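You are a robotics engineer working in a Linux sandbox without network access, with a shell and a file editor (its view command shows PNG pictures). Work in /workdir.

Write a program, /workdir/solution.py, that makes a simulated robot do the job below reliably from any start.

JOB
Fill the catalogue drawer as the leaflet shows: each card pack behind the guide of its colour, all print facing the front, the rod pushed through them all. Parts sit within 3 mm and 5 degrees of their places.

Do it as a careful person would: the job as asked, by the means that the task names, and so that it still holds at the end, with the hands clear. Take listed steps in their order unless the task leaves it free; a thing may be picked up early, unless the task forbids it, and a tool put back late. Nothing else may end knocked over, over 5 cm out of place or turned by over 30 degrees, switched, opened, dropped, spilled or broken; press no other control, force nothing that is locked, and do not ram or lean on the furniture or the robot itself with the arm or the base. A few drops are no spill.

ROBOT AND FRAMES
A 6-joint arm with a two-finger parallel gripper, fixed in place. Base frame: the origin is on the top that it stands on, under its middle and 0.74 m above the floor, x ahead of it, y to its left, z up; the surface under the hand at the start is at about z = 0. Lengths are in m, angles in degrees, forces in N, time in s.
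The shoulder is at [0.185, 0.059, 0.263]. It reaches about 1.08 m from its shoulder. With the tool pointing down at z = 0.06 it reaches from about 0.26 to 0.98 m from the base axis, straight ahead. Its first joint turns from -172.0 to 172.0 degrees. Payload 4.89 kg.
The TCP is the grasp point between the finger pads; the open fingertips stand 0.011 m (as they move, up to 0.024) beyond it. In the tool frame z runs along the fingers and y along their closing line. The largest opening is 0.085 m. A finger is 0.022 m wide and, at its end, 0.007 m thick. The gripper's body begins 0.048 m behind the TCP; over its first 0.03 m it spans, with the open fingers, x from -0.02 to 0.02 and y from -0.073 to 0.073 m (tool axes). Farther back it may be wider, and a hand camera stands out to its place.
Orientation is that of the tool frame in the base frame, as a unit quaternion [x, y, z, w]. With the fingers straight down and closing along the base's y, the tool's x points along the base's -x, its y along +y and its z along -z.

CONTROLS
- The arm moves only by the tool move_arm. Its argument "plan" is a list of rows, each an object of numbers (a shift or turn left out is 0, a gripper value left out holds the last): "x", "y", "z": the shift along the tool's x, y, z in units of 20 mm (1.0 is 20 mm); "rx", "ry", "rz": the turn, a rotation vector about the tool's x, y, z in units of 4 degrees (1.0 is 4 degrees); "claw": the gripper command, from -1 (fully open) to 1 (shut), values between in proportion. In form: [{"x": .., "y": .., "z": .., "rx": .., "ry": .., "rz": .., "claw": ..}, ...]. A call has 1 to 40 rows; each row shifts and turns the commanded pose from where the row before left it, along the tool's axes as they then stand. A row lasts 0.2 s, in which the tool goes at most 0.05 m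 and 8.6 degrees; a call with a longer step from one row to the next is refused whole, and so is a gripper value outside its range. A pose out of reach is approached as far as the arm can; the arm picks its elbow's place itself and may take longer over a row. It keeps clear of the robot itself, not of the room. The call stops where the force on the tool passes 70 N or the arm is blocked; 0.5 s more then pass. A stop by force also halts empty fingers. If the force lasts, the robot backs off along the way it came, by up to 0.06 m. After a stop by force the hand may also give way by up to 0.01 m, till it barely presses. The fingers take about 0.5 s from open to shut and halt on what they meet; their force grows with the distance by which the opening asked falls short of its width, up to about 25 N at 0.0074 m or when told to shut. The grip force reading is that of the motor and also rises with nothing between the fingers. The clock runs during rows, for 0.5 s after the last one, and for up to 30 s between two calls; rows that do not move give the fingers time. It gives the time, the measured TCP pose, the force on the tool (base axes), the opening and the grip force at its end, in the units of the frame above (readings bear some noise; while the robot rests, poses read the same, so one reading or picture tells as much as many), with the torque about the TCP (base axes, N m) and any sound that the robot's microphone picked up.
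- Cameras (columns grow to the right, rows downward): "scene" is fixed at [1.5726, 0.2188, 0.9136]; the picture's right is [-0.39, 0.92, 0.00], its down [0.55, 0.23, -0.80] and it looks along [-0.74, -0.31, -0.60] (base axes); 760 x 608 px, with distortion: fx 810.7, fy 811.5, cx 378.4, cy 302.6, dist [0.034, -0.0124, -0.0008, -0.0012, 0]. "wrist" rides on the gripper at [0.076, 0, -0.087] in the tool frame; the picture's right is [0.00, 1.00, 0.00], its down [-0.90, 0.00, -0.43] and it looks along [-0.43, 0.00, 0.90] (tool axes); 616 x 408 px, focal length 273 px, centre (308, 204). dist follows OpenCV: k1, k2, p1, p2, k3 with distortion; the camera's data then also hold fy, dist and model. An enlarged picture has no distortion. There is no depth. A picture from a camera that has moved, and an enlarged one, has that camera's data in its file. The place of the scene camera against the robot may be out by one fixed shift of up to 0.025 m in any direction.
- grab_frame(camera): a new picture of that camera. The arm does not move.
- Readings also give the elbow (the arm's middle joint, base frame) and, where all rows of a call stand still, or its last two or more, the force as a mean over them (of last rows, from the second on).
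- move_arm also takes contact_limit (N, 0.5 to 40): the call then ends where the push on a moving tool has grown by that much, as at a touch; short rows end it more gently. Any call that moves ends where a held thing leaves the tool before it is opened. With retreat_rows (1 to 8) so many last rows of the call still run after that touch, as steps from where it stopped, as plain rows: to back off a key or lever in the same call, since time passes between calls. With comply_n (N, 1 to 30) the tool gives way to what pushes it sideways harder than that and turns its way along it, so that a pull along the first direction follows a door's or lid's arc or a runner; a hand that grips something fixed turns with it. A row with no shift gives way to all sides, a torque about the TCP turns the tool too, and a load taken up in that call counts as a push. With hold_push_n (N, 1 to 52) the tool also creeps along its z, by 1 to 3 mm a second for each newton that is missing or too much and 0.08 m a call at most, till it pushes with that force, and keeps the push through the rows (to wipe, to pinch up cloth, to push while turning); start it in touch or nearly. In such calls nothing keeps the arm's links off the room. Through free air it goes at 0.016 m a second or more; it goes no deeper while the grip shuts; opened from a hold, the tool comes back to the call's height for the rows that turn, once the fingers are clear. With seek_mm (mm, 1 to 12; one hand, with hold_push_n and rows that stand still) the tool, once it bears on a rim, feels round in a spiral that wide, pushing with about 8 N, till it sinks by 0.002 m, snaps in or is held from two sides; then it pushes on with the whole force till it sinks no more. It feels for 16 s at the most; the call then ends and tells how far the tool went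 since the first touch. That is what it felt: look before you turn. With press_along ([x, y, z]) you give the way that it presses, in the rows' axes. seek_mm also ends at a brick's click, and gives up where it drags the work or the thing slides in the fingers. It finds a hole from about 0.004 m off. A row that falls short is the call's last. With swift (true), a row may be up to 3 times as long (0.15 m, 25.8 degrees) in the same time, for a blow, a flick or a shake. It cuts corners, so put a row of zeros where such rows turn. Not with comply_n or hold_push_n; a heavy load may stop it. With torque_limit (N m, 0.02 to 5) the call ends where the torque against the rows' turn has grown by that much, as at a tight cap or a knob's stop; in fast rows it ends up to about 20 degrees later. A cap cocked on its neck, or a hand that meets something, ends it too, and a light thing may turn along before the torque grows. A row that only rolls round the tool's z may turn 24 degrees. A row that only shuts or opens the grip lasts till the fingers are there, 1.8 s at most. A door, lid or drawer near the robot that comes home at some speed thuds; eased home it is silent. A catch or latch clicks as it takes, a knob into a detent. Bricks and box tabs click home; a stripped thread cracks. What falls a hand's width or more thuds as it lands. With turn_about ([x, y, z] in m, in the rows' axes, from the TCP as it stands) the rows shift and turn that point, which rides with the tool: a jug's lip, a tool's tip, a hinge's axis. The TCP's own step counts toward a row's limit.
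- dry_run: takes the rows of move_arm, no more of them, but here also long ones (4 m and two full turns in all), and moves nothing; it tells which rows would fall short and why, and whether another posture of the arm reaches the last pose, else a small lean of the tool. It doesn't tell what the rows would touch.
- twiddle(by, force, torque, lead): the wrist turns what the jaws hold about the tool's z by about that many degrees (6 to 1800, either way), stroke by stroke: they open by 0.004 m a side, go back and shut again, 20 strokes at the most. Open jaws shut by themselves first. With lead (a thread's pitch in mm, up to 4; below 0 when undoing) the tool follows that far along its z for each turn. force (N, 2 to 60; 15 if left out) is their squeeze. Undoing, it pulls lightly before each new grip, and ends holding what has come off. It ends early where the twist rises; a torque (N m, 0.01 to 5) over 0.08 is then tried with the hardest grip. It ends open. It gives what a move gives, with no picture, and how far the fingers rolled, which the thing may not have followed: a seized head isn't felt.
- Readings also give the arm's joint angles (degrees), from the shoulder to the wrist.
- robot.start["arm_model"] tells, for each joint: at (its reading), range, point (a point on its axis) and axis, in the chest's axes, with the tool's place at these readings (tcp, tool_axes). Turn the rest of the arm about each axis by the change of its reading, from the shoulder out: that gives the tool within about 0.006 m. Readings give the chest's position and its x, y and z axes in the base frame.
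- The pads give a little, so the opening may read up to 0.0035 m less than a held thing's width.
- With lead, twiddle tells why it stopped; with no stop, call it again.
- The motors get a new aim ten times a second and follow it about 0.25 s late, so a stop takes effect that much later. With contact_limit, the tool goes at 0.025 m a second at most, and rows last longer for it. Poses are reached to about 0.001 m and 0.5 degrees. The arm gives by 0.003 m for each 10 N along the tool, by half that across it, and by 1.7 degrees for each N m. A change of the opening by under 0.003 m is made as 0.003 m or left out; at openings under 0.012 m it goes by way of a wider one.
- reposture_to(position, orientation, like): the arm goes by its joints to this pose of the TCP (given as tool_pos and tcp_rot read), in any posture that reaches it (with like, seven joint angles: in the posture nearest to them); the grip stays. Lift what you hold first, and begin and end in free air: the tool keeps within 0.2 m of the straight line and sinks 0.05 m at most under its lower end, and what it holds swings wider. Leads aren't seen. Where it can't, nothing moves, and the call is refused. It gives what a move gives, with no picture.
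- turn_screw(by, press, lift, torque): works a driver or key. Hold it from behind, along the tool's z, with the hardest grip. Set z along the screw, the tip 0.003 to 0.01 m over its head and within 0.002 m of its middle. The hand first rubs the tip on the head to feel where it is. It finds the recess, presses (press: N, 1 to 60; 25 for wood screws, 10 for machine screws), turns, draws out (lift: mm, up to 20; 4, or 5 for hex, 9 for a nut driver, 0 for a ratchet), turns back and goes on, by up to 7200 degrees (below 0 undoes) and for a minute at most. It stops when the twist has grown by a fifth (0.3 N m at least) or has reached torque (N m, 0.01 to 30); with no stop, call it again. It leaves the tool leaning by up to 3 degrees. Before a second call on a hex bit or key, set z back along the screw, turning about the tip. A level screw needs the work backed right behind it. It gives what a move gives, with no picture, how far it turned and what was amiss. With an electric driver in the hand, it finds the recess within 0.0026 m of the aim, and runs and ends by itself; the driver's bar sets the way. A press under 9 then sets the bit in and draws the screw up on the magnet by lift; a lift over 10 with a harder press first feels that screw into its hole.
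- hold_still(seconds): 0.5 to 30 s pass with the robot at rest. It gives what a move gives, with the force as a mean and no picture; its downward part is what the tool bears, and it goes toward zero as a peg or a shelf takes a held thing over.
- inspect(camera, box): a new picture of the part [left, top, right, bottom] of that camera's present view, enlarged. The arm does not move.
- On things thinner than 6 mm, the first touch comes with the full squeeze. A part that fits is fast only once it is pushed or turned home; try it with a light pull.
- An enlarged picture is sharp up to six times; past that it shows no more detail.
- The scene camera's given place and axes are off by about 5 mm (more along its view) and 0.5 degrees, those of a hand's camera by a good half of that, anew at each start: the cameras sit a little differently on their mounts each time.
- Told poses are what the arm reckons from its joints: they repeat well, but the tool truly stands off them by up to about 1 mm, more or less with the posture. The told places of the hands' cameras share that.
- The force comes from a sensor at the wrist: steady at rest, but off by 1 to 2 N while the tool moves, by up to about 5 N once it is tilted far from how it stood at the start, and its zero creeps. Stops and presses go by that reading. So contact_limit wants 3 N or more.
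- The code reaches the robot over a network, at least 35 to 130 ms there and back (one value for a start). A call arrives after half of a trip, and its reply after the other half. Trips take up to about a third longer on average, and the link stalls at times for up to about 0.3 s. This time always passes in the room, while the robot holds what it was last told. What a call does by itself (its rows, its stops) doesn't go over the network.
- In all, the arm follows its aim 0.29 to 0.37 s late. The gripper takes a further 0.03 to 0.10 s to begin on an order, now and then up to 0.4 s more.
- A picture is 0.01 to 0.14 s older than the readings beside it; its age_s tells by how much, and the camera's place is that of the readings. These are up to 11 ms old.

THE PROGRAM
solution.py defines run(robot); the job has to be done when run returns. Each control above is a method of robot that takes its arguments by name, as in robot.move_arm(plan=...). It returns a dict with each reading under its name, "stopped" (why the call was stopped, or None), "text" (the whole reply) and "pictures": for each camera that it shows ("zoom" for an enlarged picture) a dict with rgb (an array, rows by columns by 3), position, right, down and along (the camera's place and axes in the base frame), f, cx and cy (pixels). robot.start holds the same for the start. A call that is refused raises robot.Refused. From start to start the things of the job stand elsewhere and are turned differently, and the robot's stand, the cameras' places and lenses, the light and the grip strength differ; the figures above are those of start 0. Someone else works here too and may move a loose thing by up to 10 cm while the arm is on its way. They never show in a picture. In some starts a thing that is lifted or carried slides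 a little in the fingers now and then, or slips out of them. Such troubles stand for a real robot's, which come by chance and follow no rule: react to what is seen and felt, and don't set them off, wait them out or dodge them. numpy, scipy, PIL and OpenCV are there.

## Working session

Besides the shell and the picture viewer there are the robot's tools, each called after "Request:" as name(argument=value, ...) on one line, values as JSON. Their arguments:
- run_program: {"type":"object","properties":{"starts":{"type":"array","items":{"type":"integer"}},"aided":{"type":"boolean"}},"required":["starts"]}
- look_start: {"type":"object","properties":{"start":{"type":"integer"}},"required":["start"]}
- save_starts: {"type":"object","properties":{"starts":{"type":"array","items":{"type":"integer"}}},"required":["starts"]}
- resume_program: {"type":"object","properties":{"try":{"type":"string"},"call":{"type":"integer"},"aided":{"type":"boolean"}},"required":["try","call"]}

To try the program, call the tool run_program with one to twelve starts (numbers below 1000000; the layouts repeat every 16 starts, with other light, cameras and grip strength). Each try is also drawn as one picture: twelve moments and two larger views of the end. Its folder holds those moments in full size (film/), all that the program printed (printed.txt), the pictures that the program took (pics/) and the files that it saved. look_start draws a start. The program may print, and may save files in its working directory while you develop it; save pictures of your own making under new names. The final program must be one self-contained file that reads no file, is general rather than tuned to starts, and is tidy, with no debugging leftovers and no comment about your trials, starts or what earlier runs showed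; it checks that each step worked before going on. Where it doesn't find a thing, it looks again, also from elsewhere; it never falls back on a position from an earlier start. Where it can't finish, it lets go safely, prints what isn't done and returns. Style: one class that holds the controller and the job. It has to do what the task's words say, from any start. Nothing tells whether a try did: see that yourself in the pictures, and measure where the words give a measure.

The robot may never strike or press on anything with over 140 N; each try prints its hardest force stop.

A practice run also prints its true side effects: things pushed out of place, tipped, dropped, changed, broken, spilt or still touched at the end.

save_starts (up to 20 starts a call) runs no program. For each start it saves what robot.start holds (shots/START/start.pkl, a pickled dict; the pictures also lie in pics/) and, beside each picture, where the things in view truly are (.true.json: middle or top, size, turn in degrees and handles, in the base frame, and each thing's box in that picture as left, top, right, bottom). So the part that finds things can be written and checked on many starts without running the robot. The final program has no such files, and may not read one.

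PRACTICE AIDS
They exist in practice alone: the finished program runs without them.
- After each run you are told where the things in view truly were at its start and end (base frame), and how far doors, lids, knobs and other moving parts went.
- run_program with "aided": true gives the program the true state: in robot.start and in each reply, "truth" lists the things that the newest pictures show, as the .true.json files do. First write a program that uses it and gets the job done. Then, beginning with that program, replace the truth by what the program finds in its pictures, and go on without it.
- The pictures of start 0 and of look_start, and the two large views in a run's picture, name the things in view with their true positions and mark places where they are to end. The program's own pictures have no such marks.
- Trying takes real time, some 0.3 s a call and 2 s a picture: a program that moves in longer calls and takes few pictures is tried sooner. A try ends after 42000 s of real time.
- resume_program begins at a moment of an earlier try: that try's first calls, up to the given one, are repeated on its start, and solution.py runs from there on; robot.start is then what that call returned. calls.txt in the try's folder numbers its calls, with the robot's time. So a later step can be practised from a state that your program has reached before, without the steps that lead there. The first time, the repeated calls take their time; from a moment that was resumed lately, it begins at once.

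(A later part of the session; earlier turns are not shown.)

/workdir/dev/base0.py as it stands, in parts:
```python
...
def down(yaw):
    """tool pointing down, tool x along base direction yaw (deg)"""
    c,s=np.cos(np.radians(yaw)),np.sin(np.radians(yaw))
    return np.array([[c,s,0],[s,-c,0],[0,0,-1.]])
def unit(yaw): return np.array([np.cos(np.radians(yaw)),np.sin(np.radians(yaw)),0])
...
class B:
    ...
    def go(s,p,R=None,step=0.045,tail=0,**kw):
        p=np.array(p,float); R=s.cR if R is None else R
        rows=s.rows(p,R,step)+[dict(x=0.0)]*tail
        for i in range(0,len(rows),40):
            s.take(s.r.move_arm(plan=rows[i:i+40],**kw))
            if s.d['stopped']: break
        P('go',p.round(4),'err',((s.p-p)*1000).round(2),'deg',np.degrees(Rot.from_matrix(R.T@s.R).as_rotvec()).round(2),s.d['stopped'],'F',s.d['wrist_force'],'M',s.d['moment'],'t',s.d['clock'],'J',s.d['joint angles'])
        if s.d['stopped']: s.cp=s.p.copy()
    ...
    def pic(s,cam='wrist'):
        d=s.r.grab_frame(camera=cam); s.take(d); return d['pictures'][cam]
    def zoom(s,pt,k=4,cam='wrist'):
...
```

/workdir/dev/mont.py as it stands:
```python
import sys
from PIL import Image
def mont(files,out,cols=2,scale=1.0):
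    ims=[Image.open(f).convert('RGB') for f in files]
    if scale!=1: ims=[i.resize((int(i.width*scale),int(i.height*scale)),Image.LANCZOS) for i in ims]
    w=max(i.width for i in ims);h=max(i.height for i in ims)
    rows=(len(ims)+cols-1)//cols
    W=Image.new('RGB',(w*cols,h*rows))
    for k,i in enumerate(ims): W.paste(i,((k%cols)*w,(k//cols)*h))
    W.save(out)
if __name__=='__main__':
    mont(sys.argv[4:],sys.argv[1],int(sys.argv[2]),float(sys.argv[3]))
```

```bash
cd /workdir && ls runs/004_start9; sed -e 's/None F.*t / t /' runs/004_start9/log.txt | cut -c1-150
```

```text
calls.txt
film
film.png
log.txt
pics
printed.txt
solution.py
go [ 0.504 -0.377  0.2  ] err [-0.1  0.1 -0.2] deg [ 0.1  -0.24  0.08]  t 3.0 J [-53.6, 19.6, 0.0, 104.8, 124.6, 90.2, 27.4]
go [ 0.504 -0.377  0.2  ] err [-0.2  0.1 -0.1] deg [ 0.03 -0.32 -0.08]  t 4.9 J [-53.6, 19.6, 0.0, 104.8, 124.6, 90.2, 27.3]
axis [1. 0. 0.]
go [ 0.504 -0.377  0.2  ] err [-0.2  0.1 -0.1] deg [ 0.03 -0.32 -0.08]  t 5.8 J [-53.6, 19.6, 0.0, 104.8, 124.6, 90.2, 27.3]
go [ 0.5043 -0.377   0.2   ] err [-0.5  0.1 -0.1] deg [ 0.03 -0.32 -0.08]  t 6.8 J [-53.6, 19.6, 0.0, 104.8, 124.6, 90.2, 27.3]
go [ 0.5046 -0.377   0.2   ] err [-0.8  0.1 -0.1] deg [ 0.03 -0.32 -0.08]  t 7.7 J [-53.6, 19.6, 0.0, 104.8, 124.6, 90.2, 27.3]
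go [ 0.5049 -0.377   0.2   ] err [-0.1  0.4  0. ] deg [ 0.1  -0.24 -0.08]  t 8.7 J [-53.5, 19.6, 0.0, 104.8, 124.6, 90.2, 27.4]
go [ 0.5052 -0.377   0.2   ] err [-0.4  0.4  0. ] deg [ 0.03 -0.32 -0.08]  t 9.6 J [-53.5, 19.6, 0.0, 104.8, 124.6, 90.2, 27.4]
go [ 0.5055 -0.377   0.2   ] err [-0.7  0.4  0. ] deg [ 0.03 -0.32 -0.08]  t 10.5 J [-53.5, 19.6, 0.0, 104.8, 124.6, 90.2, 27.4]
go [ 0.5058 -0.377   0.2   ] err [-0.3  0.2 -0.1] deg [ 0.1  -0.24 -0.08]  t 11.5 J [-53.4, 19.8, 0.0, 104.6, 124.6, 90.2, 27.5]
go [ 0.5061 -0.377   0.2   ] err [-0.7  0.2  0. ] deg [ 0.03 -0.32 -0.08]  t 12.4 J [-53.4, 19.7, 0.0, 104.6, 124.6, 90.2, 27.5]
go [ 0.5064 -0.377   0.2   ] err [-1.   0.2  0. ] deg [ 0.03 -0.32 -0.08]  t 13.4 J [-53.4, 19.7, 0.0, 104.6, 124.6, 90.2, 27.5]
go [ 0.5067 -0.377   0.2   ] err [-0.2  0.8 -0.2] deg [ 0.1  -0.24 -0.08]  t 14.3 J [-53.3, 19.8, 0.0, 104.6, 124.6, 90.2, 27.6]
go [ 0.507 -0.377  0.2  ] err [-0.5  0.8 -0.2] deg [ 0.03 -0.32 -0.08]  t 15.2 J [-53.3, 19.8, 0.0, 104.6, 124.6, 90.2, 27.6]
go [ 0.5067 -0.377   0.2   ] err [-0.2  0.8 -0.2] deg [ 0.03 -0.32 -0.08]  t 16.2 J [-53.3, 19.8, 0.0, 104.6, 124.6, 90.2, 27.6]
go [ 0.5064 -0.377   0.2   ] err [ 0.1  0.8 -0.2] deg [ 0.03 -0.32 -0.08]  t 17.1 J [-53.3, 19.8, 0.0, 104.6, 124.6, 90.2, 27.6]
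go [ 0.5061 -0.377   0.2   ] err [-0.5  0.2  0.1] deg [ 0.03 -0.32 -0.08]  t 18.1 J [-53.4, 19.8, 0.0, 104.6, 124.6, 90.2, 27.5]
go [ 0.5058 -0.377   0.2   ] err [-0.2  0.2  0.1] deg [ 0.03 -0.32 -0.08]  t 19.0 J [-53.4, 19.8, 0.0, 104.6, 124.6, 90.2, 27.5]
go [ 0.5055 -0.377   0.2   ] err [0.1 0.2 0.1] deg [ 0.03 -0.32 -0.08]  t 20.0 J [-53.4, 19.8, 0.0, 104.6, 124.6, 90.2, 27.5]
go [ 0.5052 -0.377   0.2   ] err [0.4 0.2 0.1] deg [ 0.03 -0.32 -0.08]  t 20.9 J [-53.4, 19.8, 0.0, 104.6, 124.6, 90.2, 27.5]
go [ 0.5049 -0.377   0.2   ] err [-0.2 -0.4 -0.2] deg [ 0.03 -0.32 -0.08]  t 21.9 J [-53.5, 19.7, 0.0, 104.7, 124.6, 90.2, 27.4]
go [ 0.5046 -0.377   0.2   ] err [ 0.1 -0.4 -0.2] deg [ 0.03 -0.32 -0.08]  t 22.8 J [-53.5, 19.7, 0.0, 104.7, 124.6, 90.2, 27.4]
go [ 0.5043 -0.377   0.2   ] err [ 0.4 -0.4 -0.2] deg [ 0.03 -0.32 -0.08]  t 23.7 J [-53.5, 19.7, 0.0, 104.7, 124.6, 90.2, 27.4]
go [ 0.504 -0.377  0.2  ] err [-0.6 -0.1  0.7] deg [ 0.03 -0.32 -0.08]  t 24.7 J [-53.6, 19.5, 0.0, 104.8, 124.5, 90.2, 27.3]
axis [0. 1. 0.]
go [ 0.504 -0.377  0.2  ] err [-0.3  0.2  0.4] deg [ 0.03 -0.32 -0.08]  t 25.6 J [-53.6, 19.6, 0.0, 104.8, 124.6, 90.2, 27.3]
go [ 0.504  -0.3767  0.2   ] err [-0.3 -0.2  0.4] deg [ 0.03 -0.32 -0.08]  t 26.6 J [-53.6, 19.6, 0.0, 104.8, 124.6, 90.2, 27.3]
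go [ 0.504  -0.3764  0.2   ] err [-0.3 -0.4  0.4] deg [ 0.03 -0.32 -0.08]  t 27.5 J [-53.6, 19.6, 0.0, 104.8, 124.6, 90.2, 27.3]
go [ 0.504  -0.3761  0.2   ] err [-0.7  0.   0.3] deg [ 0.03 -0.32 -0.08]  t 28.4 J [-53.6, 19.5, 0.0, 105.0, 124.7, 90.2, 27.3]
go [ 0.504  -0.3758  0.2   ] err [-0.7 -0.3  0.3] deg [ 0.03 -0.32 -0.08]  t 29.4 J [-53.6, 19.5, 0.0, 105.0, 124.6, 90.2, 27.3]
go [ 0.504  -0.3755  0.2   ] err [-0.7 -0.6  0.3] deg [ 0.03 -0.32 -0.08]  t 30.3 J [-53.6, 19.5, 0.0, 105.0, 124.6, 90.2, 27.3]
go [ 0.504  -0.3752  0.2   ] err [-0.5  0.4  0.5] deg [ 0.03 -0.32 -0.08]  t 31.3 J [-53.5, 19.4, 0.0, 105.1, 124.7, 90.2, 27.4]
go [ 0.504  -0.3749  0.2   ] err [-0.6 -0.1  0.3] deg [ 0.03 -0.32 -0.08]  t 32.2 J [-53.5, 19.4, 0.0, 105.1, 124.7, 90.2, 27.4]
go [ 0.504  -0.3746  0.2   ] err [-0.6 -0.4  0.4] deg [ 0.03 -0.32 -0.08]  t 33.1 J [-53.5, 19.4, 0.0, 105.1, 124.7, 90.2, 27.4]
go [ 0.504  -0.3743  0.2   ] err [-1.2  0.2  0.4] deg [ 0.03 -0.32 -0.08]  t 34.1 J [-53.5, 19.3, 0.0, 105.2, 124.8, 90.2, 27.4]
go [ 0.504 -0.374  0.2  ] err [-1.2 -0.1  0.4] deg [ 0.03 -0.32 -0.08]  t 35.0 J [-53.5, 19.3, 0.0, 105.2, 124.7, 90.2, 27.4]
go [ 0.504  -0.3743  0.2   ] err [-1.2  0.2  0.4] deg [ 0.03 -0.32 -0.08]  t 36.0 J [-53.5, 19.3, 0.0, 105.2, 124.7, 90.2, 27.4]
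go [ 0.504  -0.3746  0.2   ] err [-1.2  0.5  0.4] deg [ 0.03 -0.32 -0.08]  t 36.9 J [-53.5, 19.3, 0.0, 105.2, 124.7, 90.2, 27.4]
go [ 0.504  -0.3749  0.2   ] err [-0.5 -0.5  0.1] deg [ 0.03 -0.32 -0.08]  t 37.9 J [-53.5, 19.4, 0.0, 105.1, 124.7, 90.2, 27.4]
go [ 0.504  -0.3752  0.2   ] err [-0.6 -0.2  0.1] deg [ 0.03 -0.32 -0.08]  t 38.8 J [-53.5, 19.4, 0.0, 105.1, 124.7, 90.2, 27.4]
go [ 0.504  -0.3755  0.2   ] err [-0.6  0.1  0.1] deg [ 0.03 -0.32 -0.08]  t 39.7 J [-53.5, 19.4, 0.0, 105.1, 124.7, 90.2, 27.4]
go [ 0.504  -0.3758  0.2   ] err [0.  0.  0.3] deg [ 0.03 -0.32 -0.08]  t 40.7 J [-53.5, 19.5, 0.0, 104.9, 124.6, 90.2, 27.4]
go [ 0.504  -0.3761  0.2   ] err [0.1 0.2 0.3] deg [ 0.03 -0.32 -0.08]  t 41.6 J [-53.5, 19.5, 0.0, 104.9, 124.7, 90.2, 27.4]
go [ 0.504  -0.3764  0.2   ] err [0.1 0.5 0.3] deg [ 0.03 -0.32 -0.08]  t 42.6 J [-53.5, 19.5, 0.0, 104.9, 124.7, 90.2, 27.4]
go [ 0.504  -0.3767  0.2   ] err [0.1 0.8 0.3] deg [ 0.03 -0.32 -0.08]  t 43.5 J [-53.5, 19.5, 0.0, 104.9, 124.7, 90.2, 27.4]
go [ 0.504 -0.377  0.2  ] err [-0.3 -0.1  0.1] deg [ 0.01 -0.16 -0.08]  t 44.5 J [-53.6, 19.6, 0.0, 104.8, 124.6, 90.2, 27.3]
axis [0. 0. 1.]
go [ 0.504 -0.377  0.2  ] err [-0.3  0.   0.2] deg [ 0.03 -0.32 -0.08]  t 45.4 J [-53.6, 19.6, 0.0, 104.8, 124.6, 90.2, 27.3]
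go [ 0.504  -0.377   0.2003] err [-0.3  0.  -0.1] deg [ 0.03 -0.32 -0.08]  t 46.3 J [-53.6, 19.6, 0.0, 104.8, 124.6, 90.2, 27.3]
go [ 0.504  -0.377   0.2006] err [-0.1  0.2  0.5] deg [ 0.03 -0.32 -0.08]  t 47.3 J [-53.6, 19.5, 0.0, 104.8, 124.5, 90.2, 27.3]
go [ 0.504  -0.377   0.2009] err [-0.1  0.2  0.1] deg [ 0.03 -0.32 -0.08]  t 48.2 J [-53.6, 19.5, 0.0, 104.8, 124.5, 90.2, 27.3]
go [ 0.504  -0.377   0.2012] err [-0.1  0.2 -0.2] deg [ 0.03 -0.32 -0.08]  t 49.2 J [-53.6, 19.5, 0.0, 104.8, 124.5, 90.2, 27.3]
go [ 0.504  -0.377   0.2015] err [0.  0.3 0.6] deg [ 0.03 -0.32 -0.08]  t 50.1 J [-53.6, 19.4, 0.0, 104.7, 124.3, 90.2, 27.3]
go [ 0.504  -0.377   0.2018] err [0.1 0.3 0.3] deg [ 0.03 -0.32 -0.08]  t 51.0 J [-53.6, 19.4, 0.0, 104.7, 124.3, 90.2, 27.3]
go [ 0.504  -0.377   0.2021] err [0.  0.3 0. ] deg [ 0.03 -0.32 -0.08]  t 52.0 J [-53.6, 19.4, 0.0, 104.7, 124.3, 90.2, 27.3]
go [ 0.504  -0.377   0.2024] err [-0.2  0.2  0.6] deg [ 0.03 -0.32 -0.08]  t 52.9 J [-53.6, 19.4, 0.0, 104.6, 124.2, 90.2, 27.3]
go [ 0.504  -0.377   0.2027] err [-0.2  0.2 -0.1] deg [ 0.03 -0.32 -0.08]  t 53.9 J [-53.6, 19.4, 0.0, 104.7, 124.3, 90.2, 27.3]
go [ 0.504 -0.377  0.203] err [-0.3  0.3  0.5] deg [ 0.03 -0.32 -0.08]  t 54.8 J [-53.6, 19.3, 0.0, 104.6, 124.1, 90.2, 27.3]
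go [ 0.504  -0.377   0.2027] err [-0.3  0.3  0.8] deg [ 0.03 -0.32 -0.08]  t 55.8 J [-53.6, 19.3, 0.0, 104.6, 124.1, 90.2, 27.3]
go [ 0.504  -0.377   0.2024] err [-0.1  0.2  0.1] deg [ 0.03 -0.32 -0.08]  t 56.7 J [-53.6, 19.4, 0.0, 104.7, 124.3, 90.2, 27.3]
go [ 0.504  -0.377   0.2021] err [-0.1  0.2  0.5] deg [ 0.03 -0.32 -0.08]  t 57.6 J [-53.6, 19.4, 0.0, 104.7, 124.3, 90.2, 27.3]
go [ 0.504  -0.377   0.2018] err [-0.1  0.2  0.8] deg [ 0.03 -0.32 -0.08]  t 58.6 J [-53.6, 19.4, 0.0, 104.7, 124.3, 90.2, 27.3]
go [ 0.504  -0.377   0.2015] err [-0.1  0.2  0. ] deg [ 0.03 -0.32 -0.08]  t 59.5 J [-53.6, 19.5, 0.0, 104.7, 124.4, 90.2, 27.3]
go [ 0.504  -0.377   0.2012] err [-0.1  0.2  0.4] deg [ 0.03 -0.32 -0.08]  t 60.5 J [-53.6, 19.5, 0.0, 104.7, 124.4, 90.2, 27.3]
go [ 0.504  -0.377   0.2009] err [-0.1  0.2  0.7] deg [ 0.03 -0.32 -0.08]  t 61.4 J [-53.6, 19.5, 0.0, 104.7, 124.4, 90.2, 27.3]
go [ 0.504  -0.377   0.2006] err [0.  0.2 0. ] deg [ 0.03 -0.32 -0.08]  t 62.4 J [-53.6, 19.6, 0.0, 104.8, 124.6, 90.2, 27.3]
go [ 0.504  -0.377   0.2003] err [0.  0.2 0.7] deg [ 0.03 -0.32 -0.08]  t 63.3 J [-53.6, 19.5, 0.0, 104.8, 124.5, 90.2, 27.3]
go [ 0.504 -0.377  0.2  ] err [0.  0.2 0.9] deg [ 0.03 -0.32 -0.08]  t 64.2 J [-53.6, 19.5, 0.0, 104.8, 124.5, 90.2, 27.3]
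yaw
go [ 0.504 -0.377  0.2  ] err [0.  0.2 0.9] deg [ 0.03 -0.32 -0.08]  t 65.2 J [-53.6, 19.5, 0.0, 104.8, 124.5, 90.2, 27.3]
go [ 0.504 -0.377  0.2  ] err [0.  0.2 0.9] deg [ 0.03 -0.32  0.07]  t 66.1 J [-53.6, 19.5, 0.0, 104.8, 124.5, 90.2, 27.3]
go [ 0.504 -0.377  0.2  ] err [0.  0.2 0.9] deg [ 0.03 -0.32  0.22]  t 67.1 J [-53.6, 19.5, 0.0, 104.8, 124.5, 90.2, 27.3]
go [ 0.504 -0.377  0.2  ] err [0.  0.2 0.1] deg [ 0.03 -0.32 -0.21]  t 68.0 J [-53.6, 19.6, 0.0, 104.8, 124.6, 90.2, 26.8]
go [ 0.504 -0.377  0.2  ] err [0.  0.2 0.3] deg [ 0.03 -0.32 -0.06]  t 69.0 J [-53.6, 19.6, 0.0, 104.8, 124.6, 90.2, 26.8]
go [ 0.504 -0.377  0.2  ] err [0.  0.2 0.3] deg [ 0.03 -0.32  0.09]  t 69.9 J [-53.6, 19.6, 0.0, 104.8, 124.6, 90.2, 26.8]
go [ 0.504 -0.377  0.2  ] err [0.  0.2 0.2] deg [ 0.03 -0.32 -0.24]  t 70.8 J [-53.6, 19.6, 0.0, 104.8, 124.6, 90.2, 26.3]
go [ 0.504 -0.377  0.2  ] err [0.  0.2 0.2] deg [ 0.03 -0.32 -0.09]  t 71.8 J [-53.6, 19.6, 0.0, 104.8, 124.6, 90.2, 26.3]
go [ 0.504 -0.377  0.2  ] err [0.  0.2 0.2] deg [ 0.03 -0.32 -0.24]  t 72.7 J [-53.6, 19.6, 0.0, 104.8, 124.6, 90.2, 26.3]
go [ 0.504 -0.377  0.2  ] err [0.  0.2 0.2] deg [ 0.03 -0.32 -0.39]  t 73.7 J [-53.6, 19.6, 0.0, 104.8, 124.6, 90.2, 26.3]
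go [ 0.504 -0.377  0.2  ] err [0.  0.2 0.2] deg [ 0.03 -0.32  0.03]  t 74.6 J [-53.6, 19.6, 0.0, 104.8, 124.6, 90.2, 26.9]
go [ 0.504 -0.377  0.2  ] err [0.  0.2 0.2] deg [ 0.03 -0.32 -0.12]  t 75.5 J [-53.6, 19.6, 0.0, 104.8, 124.6, 90.2, 26.8]
go [ 0.504 -0.377  0.2  ] err [0.  0.2 0.2] deg [ 0.03 -0.32 -0.27]  t 76.5 J [-53.6, 19.6, 0.0, 104.8, 124.6, 90.2, 26.8]
go [ 0.504 -0.377  0.2  ] err [0.  0.2 0.2] deg [ 0.03 -0.32  0.07]  t 77.4 J [-53.6, 19.6, 0.0, 104.8, 124.6, 90.2, 27.4]
go [ 0.504 -0.377  0.2  ] err [0.1 0.2 0.2] deg [ 0.03 -0.32 -0.08]  t 78.4 J [-53.6, 19.6, 0.0, 104.8, 124.6, 90.2, 27.3]
approach from above
go [ 0.5043 -0.3773  0.2313] err [-0.45  0.66  0.72] deg [ 0.03 -0.32 -0.08]  t 79.3 J [-53.6, 17.2, 0.0, 102.7, 120.2, 90.2, 27.3]
go [ 0.5043 -0.3773  0.2013] err [-0.25  0.26  0.32] deg [ 0.1  -0.24 -0.08]  t 81.2 J [-53.6, 19.5, 0.0, 104.7, 124.4, 90.2, 27.3]
go [ 0.5043 -0.3773  0.1913] err [-0.05  0.26  0.82] deg [ 0.1  -0.24 -0.08]  t 82.6 J [-53.6, 20.3, 0.0, 105.3, 125.7, 90.2, 27.3]
go [ 0.5043 -0.3773  0.1813] err [-0.15  0.16  0.62] deg [ 0.1  -0.24 -0.08]  t 83.7 J [-53.6, 21.1, 0.0, 105.9, 127.2, 90.2, 27.3]
go [ 0.5042 -0.3781  0.2307] err [-0.31  0.07  0.78] deg [ 0.03 -0.32 -0.08]  t 84.9 J [-53.7, 17.3, 0.0, 102.6, 120.2, 90.2, 27.3]
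go [ 0.5042 -0.3781  0.2007] err [-0.31  0.17  0.68] deg [ 0.1  -0.24 -0.08]  t 86.8 J [-53.6, 19.6, 0.0, 104.6, 124.4, 90.2, 27.3]
go [ 0.5042 -0.3781  0.1907] err [-0.31 -0.03  0.38] deg [ 0.1  -0.24 -0.08]  t 88.2 J [-53.6, 20.4, 0.0, 105.2, 125.8, 90.2, 27.3]
go [ 0.5042 -0.3781  0.1807] err [-0.41 -0.03  0.18] deg [ 0.1  -0.24 -0.08]  t 89.3 J [-53.6, 21.3, 0.0, 105.8, 127.3, 90.2, 27.3]
go [ 0.5066 -0.3751  0.2286] err [-0.41  0.21  0.11] deg [ 0.03 -0.32 -0.08]  t 90.5 J [-53.3, 17.5, 0.0, 102.8, 120.6, 90.2, 27.7]
go [ 0.5066 -0.3751  0.1986] err [-0.21  0.11  0.41] deg [ 0.03 -0.32 -0.08]  t 92.4 J [-53.3, 19.8, 0.0, 104.8, 124.7, 90.2, 27.7]
go [ 0.5066 -0.3751  0.1886] err [-0.31  0.11  0.81] deg [ 0.1  -0.24 -0.08]  t 93.7 J [-53.3, 20.5, 0.0, 105.4, 126.1, 90.2, 27.7]
go [ 0.5066 -0.3751  0.1786] err [-0.41  0.01  0.41] deg [ 0.1  -0.24 -0.08]  t 94.9 J [-53.3, 21.4, 0.0, 105.9, 127.5, 90.2, 27.7]
go [ 0.5015 -0.3782  0.2301] err [-0.27 -0.05  1.32] deg [ 0.01 -0.16 -0.08]  t 96.0 J [-53.9, 17.2, 0.0, 102.7, 120.0, 90.1, 27.0]
go [ 0.5015 -0.3782  0.2001] err [-0.47 -0.15  0.22] deg [ 0.16  0.01 -0.08]  t 98.0 J [-53.9, 19.5, 0.0, 104.8, 124.2, 90.1, 27.0]
go [ 0.5015 -0.3782  0.1901] err [-0.17 -0.25  0.92] deg [ 0.16  0.01 -0.08]  t 99.3 J [-53.9, 20.3, 0.0, 105.4, 125.6, 90.1, 27.0]
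go [ 0.5015 -0.3782  0.1801] err [-0.17 -0.25  0.82] deg [ 0.16  0.01 -0.08]  t 100.5 J [-53.9, 21.1, 0.0, 105.9, 127.0, 90.1, 27.0]
go [ 0.4993 -0.3774  0.2275] err [-0.35  0.64  0.49] deg [ 0.16  0.01 -0.08]  t 101.6 J [-54.0, 17.1, 0.0, 103.4, 120.5, 90.1, 26.9]
go [ 0.4993 -0.3774  0.1975] err [-0.35  0.44  0.49] deg [ 0.16  0.01 -0.08]  t 103.5 J [-54.0, 19.4, 0.0, 105.3, 124.7, 90.1, 26.9]
go [ 0.4993 -0.3774  0.1875] err [-0.05  0.44  0.89] deg [ 0.16  0.01 -0.08]  t 104.9 J [-54.0, 20.2, 0.0, 105.9, 126.1, 90.1, 26.9]
go [ 0.4993 -0.3774  0.1775] err [0.05 0.44 0.79] deg [ 0.16  0.01 -0.08]  t 106.0 J [-54.0, 21.1, 0.0, 106.5, 127.5, 90.1, 26.9]
go [ 0.5025 -0.3781  0.2294] err [-0.54  0.39  0.23] deg [ 0.16  0.01 -0.08]  t 107.2 J [-53.8, 17.4, 0.0, 102.8, 120.1, 90.1, 27.1]
go [ 0.5025 -0.3781  0.1994] err [-0.54  0.49  0.63] deg [ 0.16  0.01 -0.08]  t 109.1 J [-53.8, 19.6, 0.0, 104.7, 124.3, 90.1, 27.1]
go [ 0.5025 -0.3781  0.1894] err [-0.34  0.39  0.73] deg [ 0.16  0.01 -0.08]  t 110.4 J [-53.8, 20.4, 0.0, 105.4, 125.7, 90.1, 27.1]
go [ 0.5025 -0.3781  0.1794] err [-0.44  0.19  0.83] deg [ 0.16  0.01 -0.08]  t 111.6 J [-53.8, 21.2, 0.0, 105.9, 127.1, 90.1, 27.1]
go [ 0.5048 -0.3749  0.2297] err [-0.12  0.41  0.96] deg [ 0.16  0.01 -0.08]  t 112.7 J [-53.4, 17.3, 0.0, 102.7, 120.0, 90.1, 27.5]
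go [ 0.5048 -0.3749  0.1997] err [-0.02 -0.19  0.76] deg [ 0.16  0.01 -0.08]  t 114.7 J [-53.4, 19.6, 0.0, 104.7, 124.2, 90.1, 27.5]
go [ 0.5048 -0.3749  0.1897] err [-0.62  0.51  0.76] deg [ 0.16  0.01 -0.08]  t 116.0 J [-53.4, 20.3, 0.0, 105.4, 125.7, 90.1, 27.5]
go [ 0.5048 -0.3749  0.1797] err [-0.42  0.41  0.76] deg [ 0.16  0.01 -0.08]  t 117.2 J [-53.4, 21.1, 0.0, 106.0, 127.1, 90.1, 27.5]
go [ 0.5067 -0.3783  0.2307] err [-0.63  0.93  0.6 ] deg [ 0.16  0.01 -0.08]  t 118.3 J [-53.5, 17.7, 0.0, 102.1, 119.7, 90.1, 27.4]
go [ 0.5067 -0.3783  0.2007] err [-0.33  0.83  1.1 ] deg [ 0.16  0.01 -0.08]  t 120.2 J [-53.4, 19.8, 0.0, 104.1, 123.8, 90.1, 27.4]
go [ 0.5067 -0.3783  0.1907] err [-0.33  0.63  1.3 ] deg [ 0.16  0.01 -0.08]  t 121.6 J [-53.4, 20.6, 0.0, 104.7, 125.3, 90.1, 27.4]
go [ 0.5067 -0.3783  0.1807] err [-0.13  0.53  1.  ] deg [ 0.16  0.01 -0.08]  t 122.7 J [-53.4, 21.5, 0.0, 105.3, 126.7, 90.1, 27.4]
go [ 0.5058 -0.3768  0.2285] err [-0.11  0.31  0.39] deg [ 0.16  0.01 -0.08]  t 123.9 J [-53.4, 17.7, 0.0, 102.5, 120.1, 90.1, 27.5]
go [ 0.5058 -0.3768  0.1985] err [-0.21  0.51  0.99] deg [ 0.16  0.01 -0.08]  t 125.8 J [-53.4, 19.9, 0.0, 104.5, 124.2, 90.1, 27.5]
go [ 0.5058 -0.3768  0.1885] err [-0.21  0.51  0.99] deg [ 0.16  0.01 -0.08]  t 127.1 J [-53.4, 20.7, 0.0, 105.1, 125.7, 90.1, 27.5]
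go [ 0.5058 -0.3768  0.1785] err [-0.11  0.41  1.09] deg [ 0.16  0.01 -0.08]  t 128.3 J [-53.4, 21.5, 0.0, 105.7, 127.1, 90.1, 27.5]
go [ 0.5022 -0.3779  0.2304] err [-0.26  0.42  1.06] deg [ 0.16  0.01 -0.08]  t 129.4 J [-53.8, 17.2, 0.0, 102.7, 119.9, 90.1, 27.1]
go [ 0.5022 -0.3779  0.2004] err [0.04 0.32 1.16] deg [ 0.16  0.01 -0.08]  t 131.4 J [-53.8, 19.5, 0.0, 104.7, 124.0, 90.1, 27.1]
go [ 0.5022 -0.3779  0.1904] err [-0.16  0.22  1.36] deg [ 0.16  0.01 -0.08]  t 132.7 J [-53.8, 20.2, 0.0, 105.3, 125.5, 90.1, 27.1]
go [ 0.5022 -0.3779  0.1804] err [-0.16  0.32  1.46] deg [ 0.16  0.01 -0.08]  t 133.8 J [-53.8, 21.1, 0.0, 105.9, 126.9, 90.1, 27.1]
```

```bash
cd /workdir && cat dev/base0.py > solution.py; cat >> solution.py <<'EOF'
def run(robot):
    b=B(robot)
    D=b.T['catalogue drawer']; c=np.array(D['centre'])*[1,1,0]; yaw=D['yaw']
    u=unit(yaw); v=unit(yaw+90)
    tilt=lambda a: Rot.from_rotvec([0,np.radians(a),0]).as_matrix()
    for dy,off in ((0,0.04),(-45,0.03),(-90,0.03),(-135,0.03),(-180,0.04)):
        b.go(c+0.17*Z+off*unit(yaw+dy),down(yaw+dy),tail=1)
        b.pic()
        b.zoom(c+0.04*Z,1.5)
    b.go(c+0.14*Z,down(yaw-90))
    # camera straight over each wall
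    for s in (1,-1):
      for a in (-0.06,0.05):
        b.go(c+0.115*Z+a*u+s*0.066*v-0.076*unit(yaw-90)+(-0.04*v if s>0 else 0),down(yaw-90),tail=1)
        b.pic()
        b.zoom(c+0.05*Z+a*u+s*0.066*v,2.5)
        b.zoom(c+0.05*Z+(a*1.4)*u+s*0.066*v,6)
    b.go(c+0.16*Z+0.13*u,down(yaw),tail=1)
    b.pic(); b.zoom(c+0.04*Z+0.11*u,2.5)
    b.go(c+0.14*Z+0.16*u,down(yaw),tail=1)
    b.pic(); b.zoom(c+0.04*Z+0.11*u,2.5); b.zoom(c+0.03*Z+0.11*u,6)
    G=b.T['pink guide board']; g=np.array(G['centre'])*[1,1,0]; gy=G['yaw']
    b.go(g+0.15*Z+0.07*unit(gy-90),down(gy-90),tail=1)
    b.pic(); b.zoom(g+0.06*Z,2.5)
    b.go(g+0.14*Z-0.03*unit(gy-90),down(gy),tail=1)
    b.pic(); b.zoom(g+0.06*Z-0.03*unit(gy-90),1.6)
    G=b.T['brass drawer rod']; g=np.array(G['centre'])*[1,1,0]; gy=G['yaw']
    b.go(g+0.2*Z-0.05*unit(gy),down(gy+70),tail=1)
    b.go(g+0.15*Z-0.02*unit(gy),down(gy+90),tail=1)
    b.pic(); b.zoom(g+0.02*Z,1.7);b.zoom(g+0.02*Z+0.1*unit(gy),6);b.zoom(g+0.02*Z-0.1*unit(gy),6)
EOF
```

```text
(no output)
```

Request:
run_program(starts=[9], aided=true)

```text
start 9: the program ran to its end; ended at 38 s after 51 calls; force stops 0; side effects: none; picture: runs/005_start9/film.png
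truly, at the start (base frame, m): catalogue drawer middle [0.504, -0.377, 0.044], turned -171.0 degrees; green card pack middle [0.721, -0.361, 0.038], turned 172.0 degrees; green guide board middle [0.071, -0.43, 0.053], turned -179.0 degrees; pink card pack middle [0.795, -0.24, 0.038], turned 80.0 degrees; pink guide board middle [0.23, -0.397, 0.053], turned -179.0 degrees; yellow card pack middle [0.736, -0.444, 0.038], turned -176.0 degrees; yellow guide board middle [0.232, -0.457, 0.053], turned -179.0 degrees; blue card pack middle [0.886, -0.491, 0.038], turned -145.0 degrees; blue guide board middle [0.071, -0.4, 0.053], turned -179.0 degrees; white card pack middle [0.656, -0.156, 0.038], turned 66.0 degrees; white guide board middle [0.072, -0.46, 0.053], turned -179.0 degrees; orange card pack middle [0.902, -0.301, 0.038], turned -175.0 degrees; orange guide board middle [0.231, -0.427, 0.053], turned -179.0 degrees; brass drawer rod middle [0.318, -0.146, 0.022], turned -168.0 degrees; leaflet middle [0.55, -0.618, 0.133], turned 179.0 degrees; rod cradle middle [0.299, -0.15, 0.013], turned -168.0 degrees
truly, at the end (base frame, m): catalogue drawer middle [0.504, -0.377, 0.044], turned -171.0 degrees; green card pack middle [0.721, -0.361, 0.038], turned 172.0 degrees; green guide board middle [0.071, -0.43, 0.053], turned -179.0 degrees; pink card pack middle [0.795, -0.24, 0.038], turned 80.0 degrees; pink guide board middle [0.23, -0.397, 0.053], turned -179.0 degrees; yellow card pack middle [0.736, -0.444, 0.038], turned -176.0 degrees; yellow guide board middle [0.232, -0.457, 0.053], turned -179.0 degrees; blue card pack middle [0.886, -0.491, 0.038], turned -145.0 degrees; blue guide board middle [0.071, -0.4, 0.053], turned -179.0 degrees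; white card pack middle [0.656, -0.156, 0.038], turned 66.0 degrees; white guide board middle [0.072, -0.46, 0.053], turned -179.0 degrees; orange card pack middle [0.902, -0.301, 0.038], turned -175.0 degrees; orange guide board middle [0.231, -0.427, 0.053], turned -179.0 degrees; brass drawer rod middle [0.318, -0.146, 0.022], turned -168.0 degrees; rod cradle middle [0.299, -0.15, 0.013], turned -168.0 degrees; slotted stand middle [0.151, -0.428, 0.011], turned -179.0 degrees
```

```bash
cd /workdir && ls runs/005_start9/pics/*.png | xargs -n1 basename | tr '\n' ' '; sed -e 's/None F.*t / t /' runs/005_start9/log.txt | cut -c1-150; python3 dev/mont.py pics/a.png 3 1 runs/005_start9/pics/{009_zoom,018_wrist,019_zoom,020_zoom,023_zoom,024_zoom,028_zoom,032_zoom,035_zoom}.png
```

```text
000_scene.png 000_wrist.png 002_wrist.png 003_zoom.png 005_wrist.png 006_zoom.png 009_wrist.png 010_zoom.png 012_wrist.png 013_zoom.png 015_wrist.png 016_zoom.png 020_wrist.png 021_zoom.png 022_zoom.png 024_wrist.png 025_zoom.png 026_zoom.png 029_wrist.png 030_zoom.png 031_zoom.png 033_wrist.png 034_zoom.png 035_zoom.png 038_wrist.png 039_zoom.png 041_wrist.png 042_zoom.png 043_zoom.png 045_wrist.png 046_zoom.png 049_wrist.png 050_zoom.png 054_wrist.png 055_zoom.png 056_zoom.png 057_zoom.png go [ 0.4645 -0.3833  0.17  ] err [-0.09  0.26 -0.6 ] deg [ 0.01 -0.11 -0.06]  t 1.8 J [-57.4, 19.3, 0.0, 110.8, 130.2, 89.9, -66.5]
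go [ 0.4797 -0.3594  0.17  ] err [-0.03  0.17 -0.2 ] deg [ 0.22 -0.07  0.  ]  t 4.0 J [-54.5, 18.8, 0.0, 111.6, 130.5, 90.2, -18.5]
go [ 0.4993 -0.3474  0.17  ] err [-0.41  0.27  0.  ] deg [ 0.09 -0.07 -0.08]  t 6.2 J [-52.1, 19.6, 0.0, 110.2, 129.8, 90.1, 28.8]
go [ 0.5216 -0.3527  0.17  ] err [-0.43 -0.07 -0.3 ] deg [ 0.31 -0.1  -0.26]  t 8.5 J [-50.7, 22.1, 0.0, 106.5, 128.3, 90.1, 75.2]
go [ 0.5435 -0.3707  0.17  ] err [-1.01  0.14 -0.7 ] deg [ 0.02 -0.23 -0.18]  t 10.7 J [-50.2, 25.2, 0.0, 101.8, 126.9, 90.2, 120.7]
go [ 0.504 -0.377  0.14 ] err [-0.8 -0.1  0. ] deg [-0.16 -0.01  0.08]  t 14.0 J [-53.8, 24.8, 0.0, 108.1, 133.0, 89.9, 27.3]
go [ 0.5792 -0.4684  0.115 ] err [-0.72 -0.24 -0.4 ] deg [-0.16 -0.01  0.08]  t 15.5 J [-53.2, 39.6, 0.0, 87.0, 126.7, 89.9, 27.9]
go [ 0.4706 -0.4856  0.115 ] err [-0.97  0.07  0.2 ] deg [-0.24 -0.1   0.08]  t 17.2 J [-62.1, 32.8, 0.0, 99.5, 132.3, 89.8, 19.0]
go [ 0.5648 -0.3775  0.115 ] err [-0.83  0.09 -0.4 ] deg [-0.16 -0.01  0.08]  t 19.1 J [-49.1, 32.3, 0.0, 100.5, 132.8, 89.9, 32.0]
go [ 0.4562 -0.3947  0.115 ] err [-1.18  0.2  -0.1 ] deg [-0.16 -0.01  0.08]  t 20.8 J [-58.9, 24.9, 0.0, 113.1, 138.1, 89.8, 22.2]
go [ 0.3756 -0.3973  0.16  ] err [-0.8   0.04  0.8 ] deg [ 0.01 -0.11  0.05]  t 24.3 J [-67.0, 14.5, 0.0, 119.4, 133.8, 89.9, -75.8]
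go [ 0.346 -0.402  0.14 ] err [-0.97 -0.07  1.2 ] deg [ 0.01 -0.11  0.17]  t 25.5 J [-70.5, 15.1, 0.0, 122.7, 137.8, 89.9, -79.3]
go [ 0.2288 -0.327   0.15  ] err [-0.78 -0.19  1.  ] deg [-0.24  0.08 -0.21]  t 29.2 J [-84.3, -2.2, 0.0, 140.9, 138.7, 89.8, 4.5]
go [ 0.2305 -0.427   0.14  ] err [-0.62 -0.    1.1 ] deg [-0.11 -0.12 -0.03]  t 32.7 J [-85.3, 11.3, 0.0, 127.8, 139.0, 89.9, -86.3]
go [ 0.3669 -0.1356  0.2   ] err [-0.81 -0.8   1.5 ] deg [-0.1  -0.24  0.03]  t 35.9 J [-47.6, -15.0, 0.0, 140.9, 125.6, 89.9, -129.6]
go [ 0.3376 -0.1418  0.15  ] err [-1.36  0.04  2.1 ] deg [0.07 0.09 0.07]  t 37.5 J [-52.8, -12.3, 0.0, 148.8, 136.7, 89.9, -154.7]Traceback (most recent call last):
  File "/workdir/dev/mont.py", line 12, in <module>
    mont(sys.argv[4:],sys.argv[1],int(sys.argv[2]),float(sys.argv[3]))
    ~~~~^^^^^^^^^^^^^^^^^^^^^^^^^^^^^^^^^^^^^^^^^^^^^^^^^^^^^^^^^^^^^^
  File "/workdir/dev/mont.py", line 4, in mont
    ims=[Image.open(f).convert('RGB') for f in files]
         ~~~~~~~~~~^^^
    fp = builtins.open(filename, "rb")
FileNotFoundError: [Errno 2] No such file or directory: 'runs/005_start9/pics/009_zoom.png'
```

View /workdir/pics/a.png

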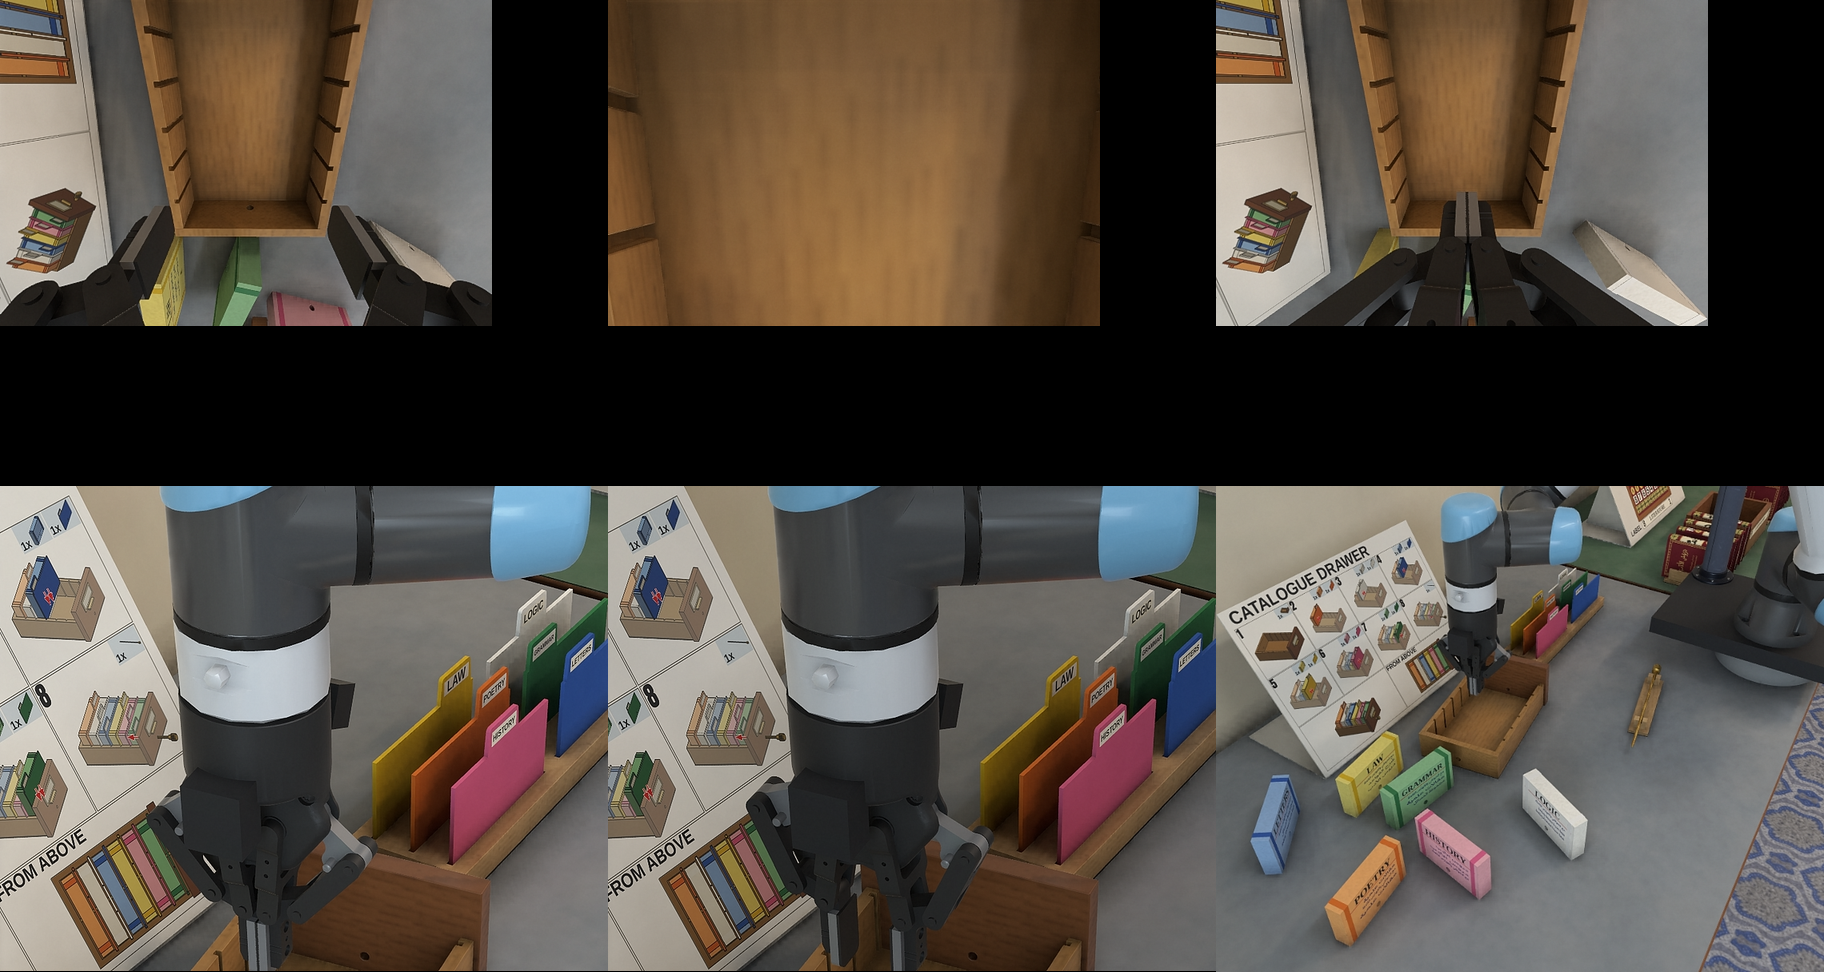

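```bash
cd /workdir && python3 dev/mont.py pics/a.png 3 1 runs/005_start9/pics/{010_zoom,034_zoom,031_zoom,042_zoom,043_zoom,046_zoom,050_zoom,055_zoom,056_zoom}.png
```

```text
(no output)
```

View /workdir/pics/a.png

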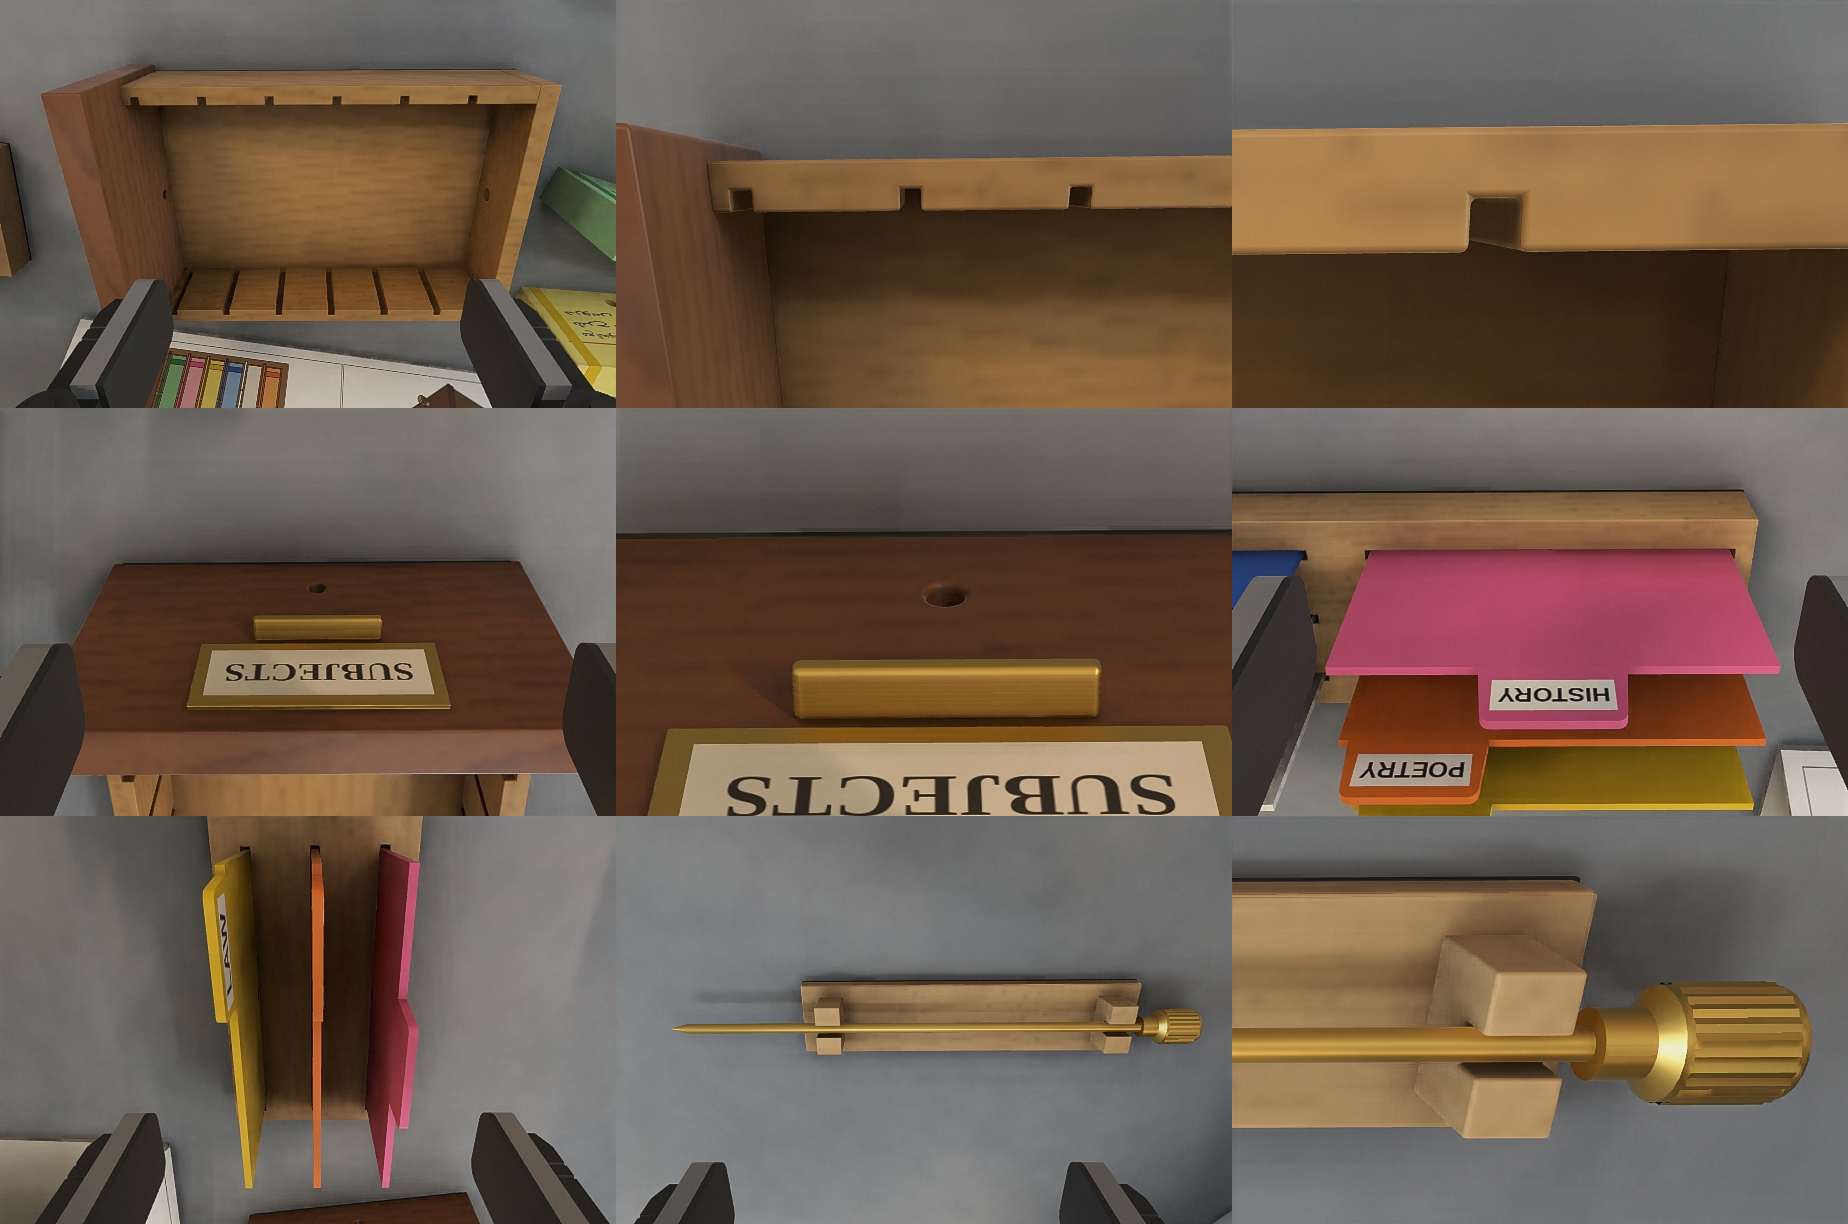

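```bash
cd /workdir && cat > dev/tri.py <<'EOF'
import json,numpy as np
from PIL import Image
np.set_printoptions(suppress=True,linewidth=200,precision=4)
def load(f):
    c=json.load(open(f.replace('.png','.json'))); c={k:(np.array(v) if isinstance(v,list) else v) for k,v in c.items()}
    c['rgb']=np.array(Image.open(f).convert('RGB')); return c
def ray(c,u,v): return c['along']+c['right']*(u-c['cx'])/c['f']+c['down']*(v-c['cy'])/c['f']
def onz(c,u,v,z): r=ray(c,u,v); return c['position']+r*(z-c['position'][2])/r[2]
def tri(obs):
    A=np.zeros((3,3));b=np.zeros(3)
    for c,u,v in obs:
        r=ray(c,u,v);r/=np.linalg.norm(r);M=np.eye(3)-np.outer(r,r);A+=M;b+=M@c['position']
    return np.linalg.solve(A,b)
def loc(p,c,yaw):
    a=np.radians(yaw);R=np.array([[np.cos(a),np.sin(a),0],[-np.sin(a),np.cos(a),0],[0,0,1]]);return R@(p-[c[0],c[1],0])*1000
EOF
python3 - <<'EOF'
import sys;sys.path.insert(0,'/workdir/dev')
from tri import *
L=lambda n:load(f'/workdir/runs/005_start9/pics/{n}.png')
a=L('010_zoom');b=L('034_zoom');c=L('042_zoom');d=L('043_zoom')
l=lambda p:loc(p,(0.504,-0.377),-171).round(1)
print('groove5 inner corner',l(tri([(a,197,105),(b,900-616,211)])))
print('front top corner',l(tri([(a,80,91),(b,629-616,123)])))
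for n,u,v in [('back outer',562,85),('back inner',531,103),('g1',473,96),('g1',473,104),('g2',404,104),('g6',135,105),('front inner',123,87),('far outer',300,321),('far inner',300,311)]:
    print(n,l(onz(a,u,v,0.055)))
for n,u,v in [('front outer',42,93),('front inner',80,91)]: print(n,l(onz(a,u,v,0.088)))
for n,u,v in [('floor',184,268),('floor',467,267)]: print(n,l(onz(a,u,v,0.008)))
print('front foot',l(onz(c,113,565-408,0.002)),l(onz(c,521,562-408,0.002)))
for z in (0.018,0.02,0.022):print('hole',l(onz(d,944-616,595-408,z)))
EOF
```

```text
groove5 inner corner [ 55.2 -63.3  54.2]
front top corner [ 93.8 -76.1  86.4]
back outer [-121.2  -73.6   55. ]
back inner [-108.4  -65.    55. ]
g1 [-79.5 -68.3  55. ]
g1 [-80.2 -64.4  55. ]
g2 [-46.5 -64.3  55. ]
g6 [ 85.4 -63.4  55. ]
front inner [ 89.7 -72.1  55. ]
far outer [ 5.1 72.8 55. ]
far inner [ 5.1 64.8 55. ]
front outer [108.4 -75.5  88. ]
front inner [ 92.7 -76.3  88. ]
floor [90.7 65.7  8. ]
floor [-115.4   63.8    8. ]
front foot [108.1  73.6   2. ] [108.9 -81.6   2. ]
hole [107.5  -3.6  18. ]
hole [108.7  -3.5  20. ]
hole [110.   -3.5  22. ]
```

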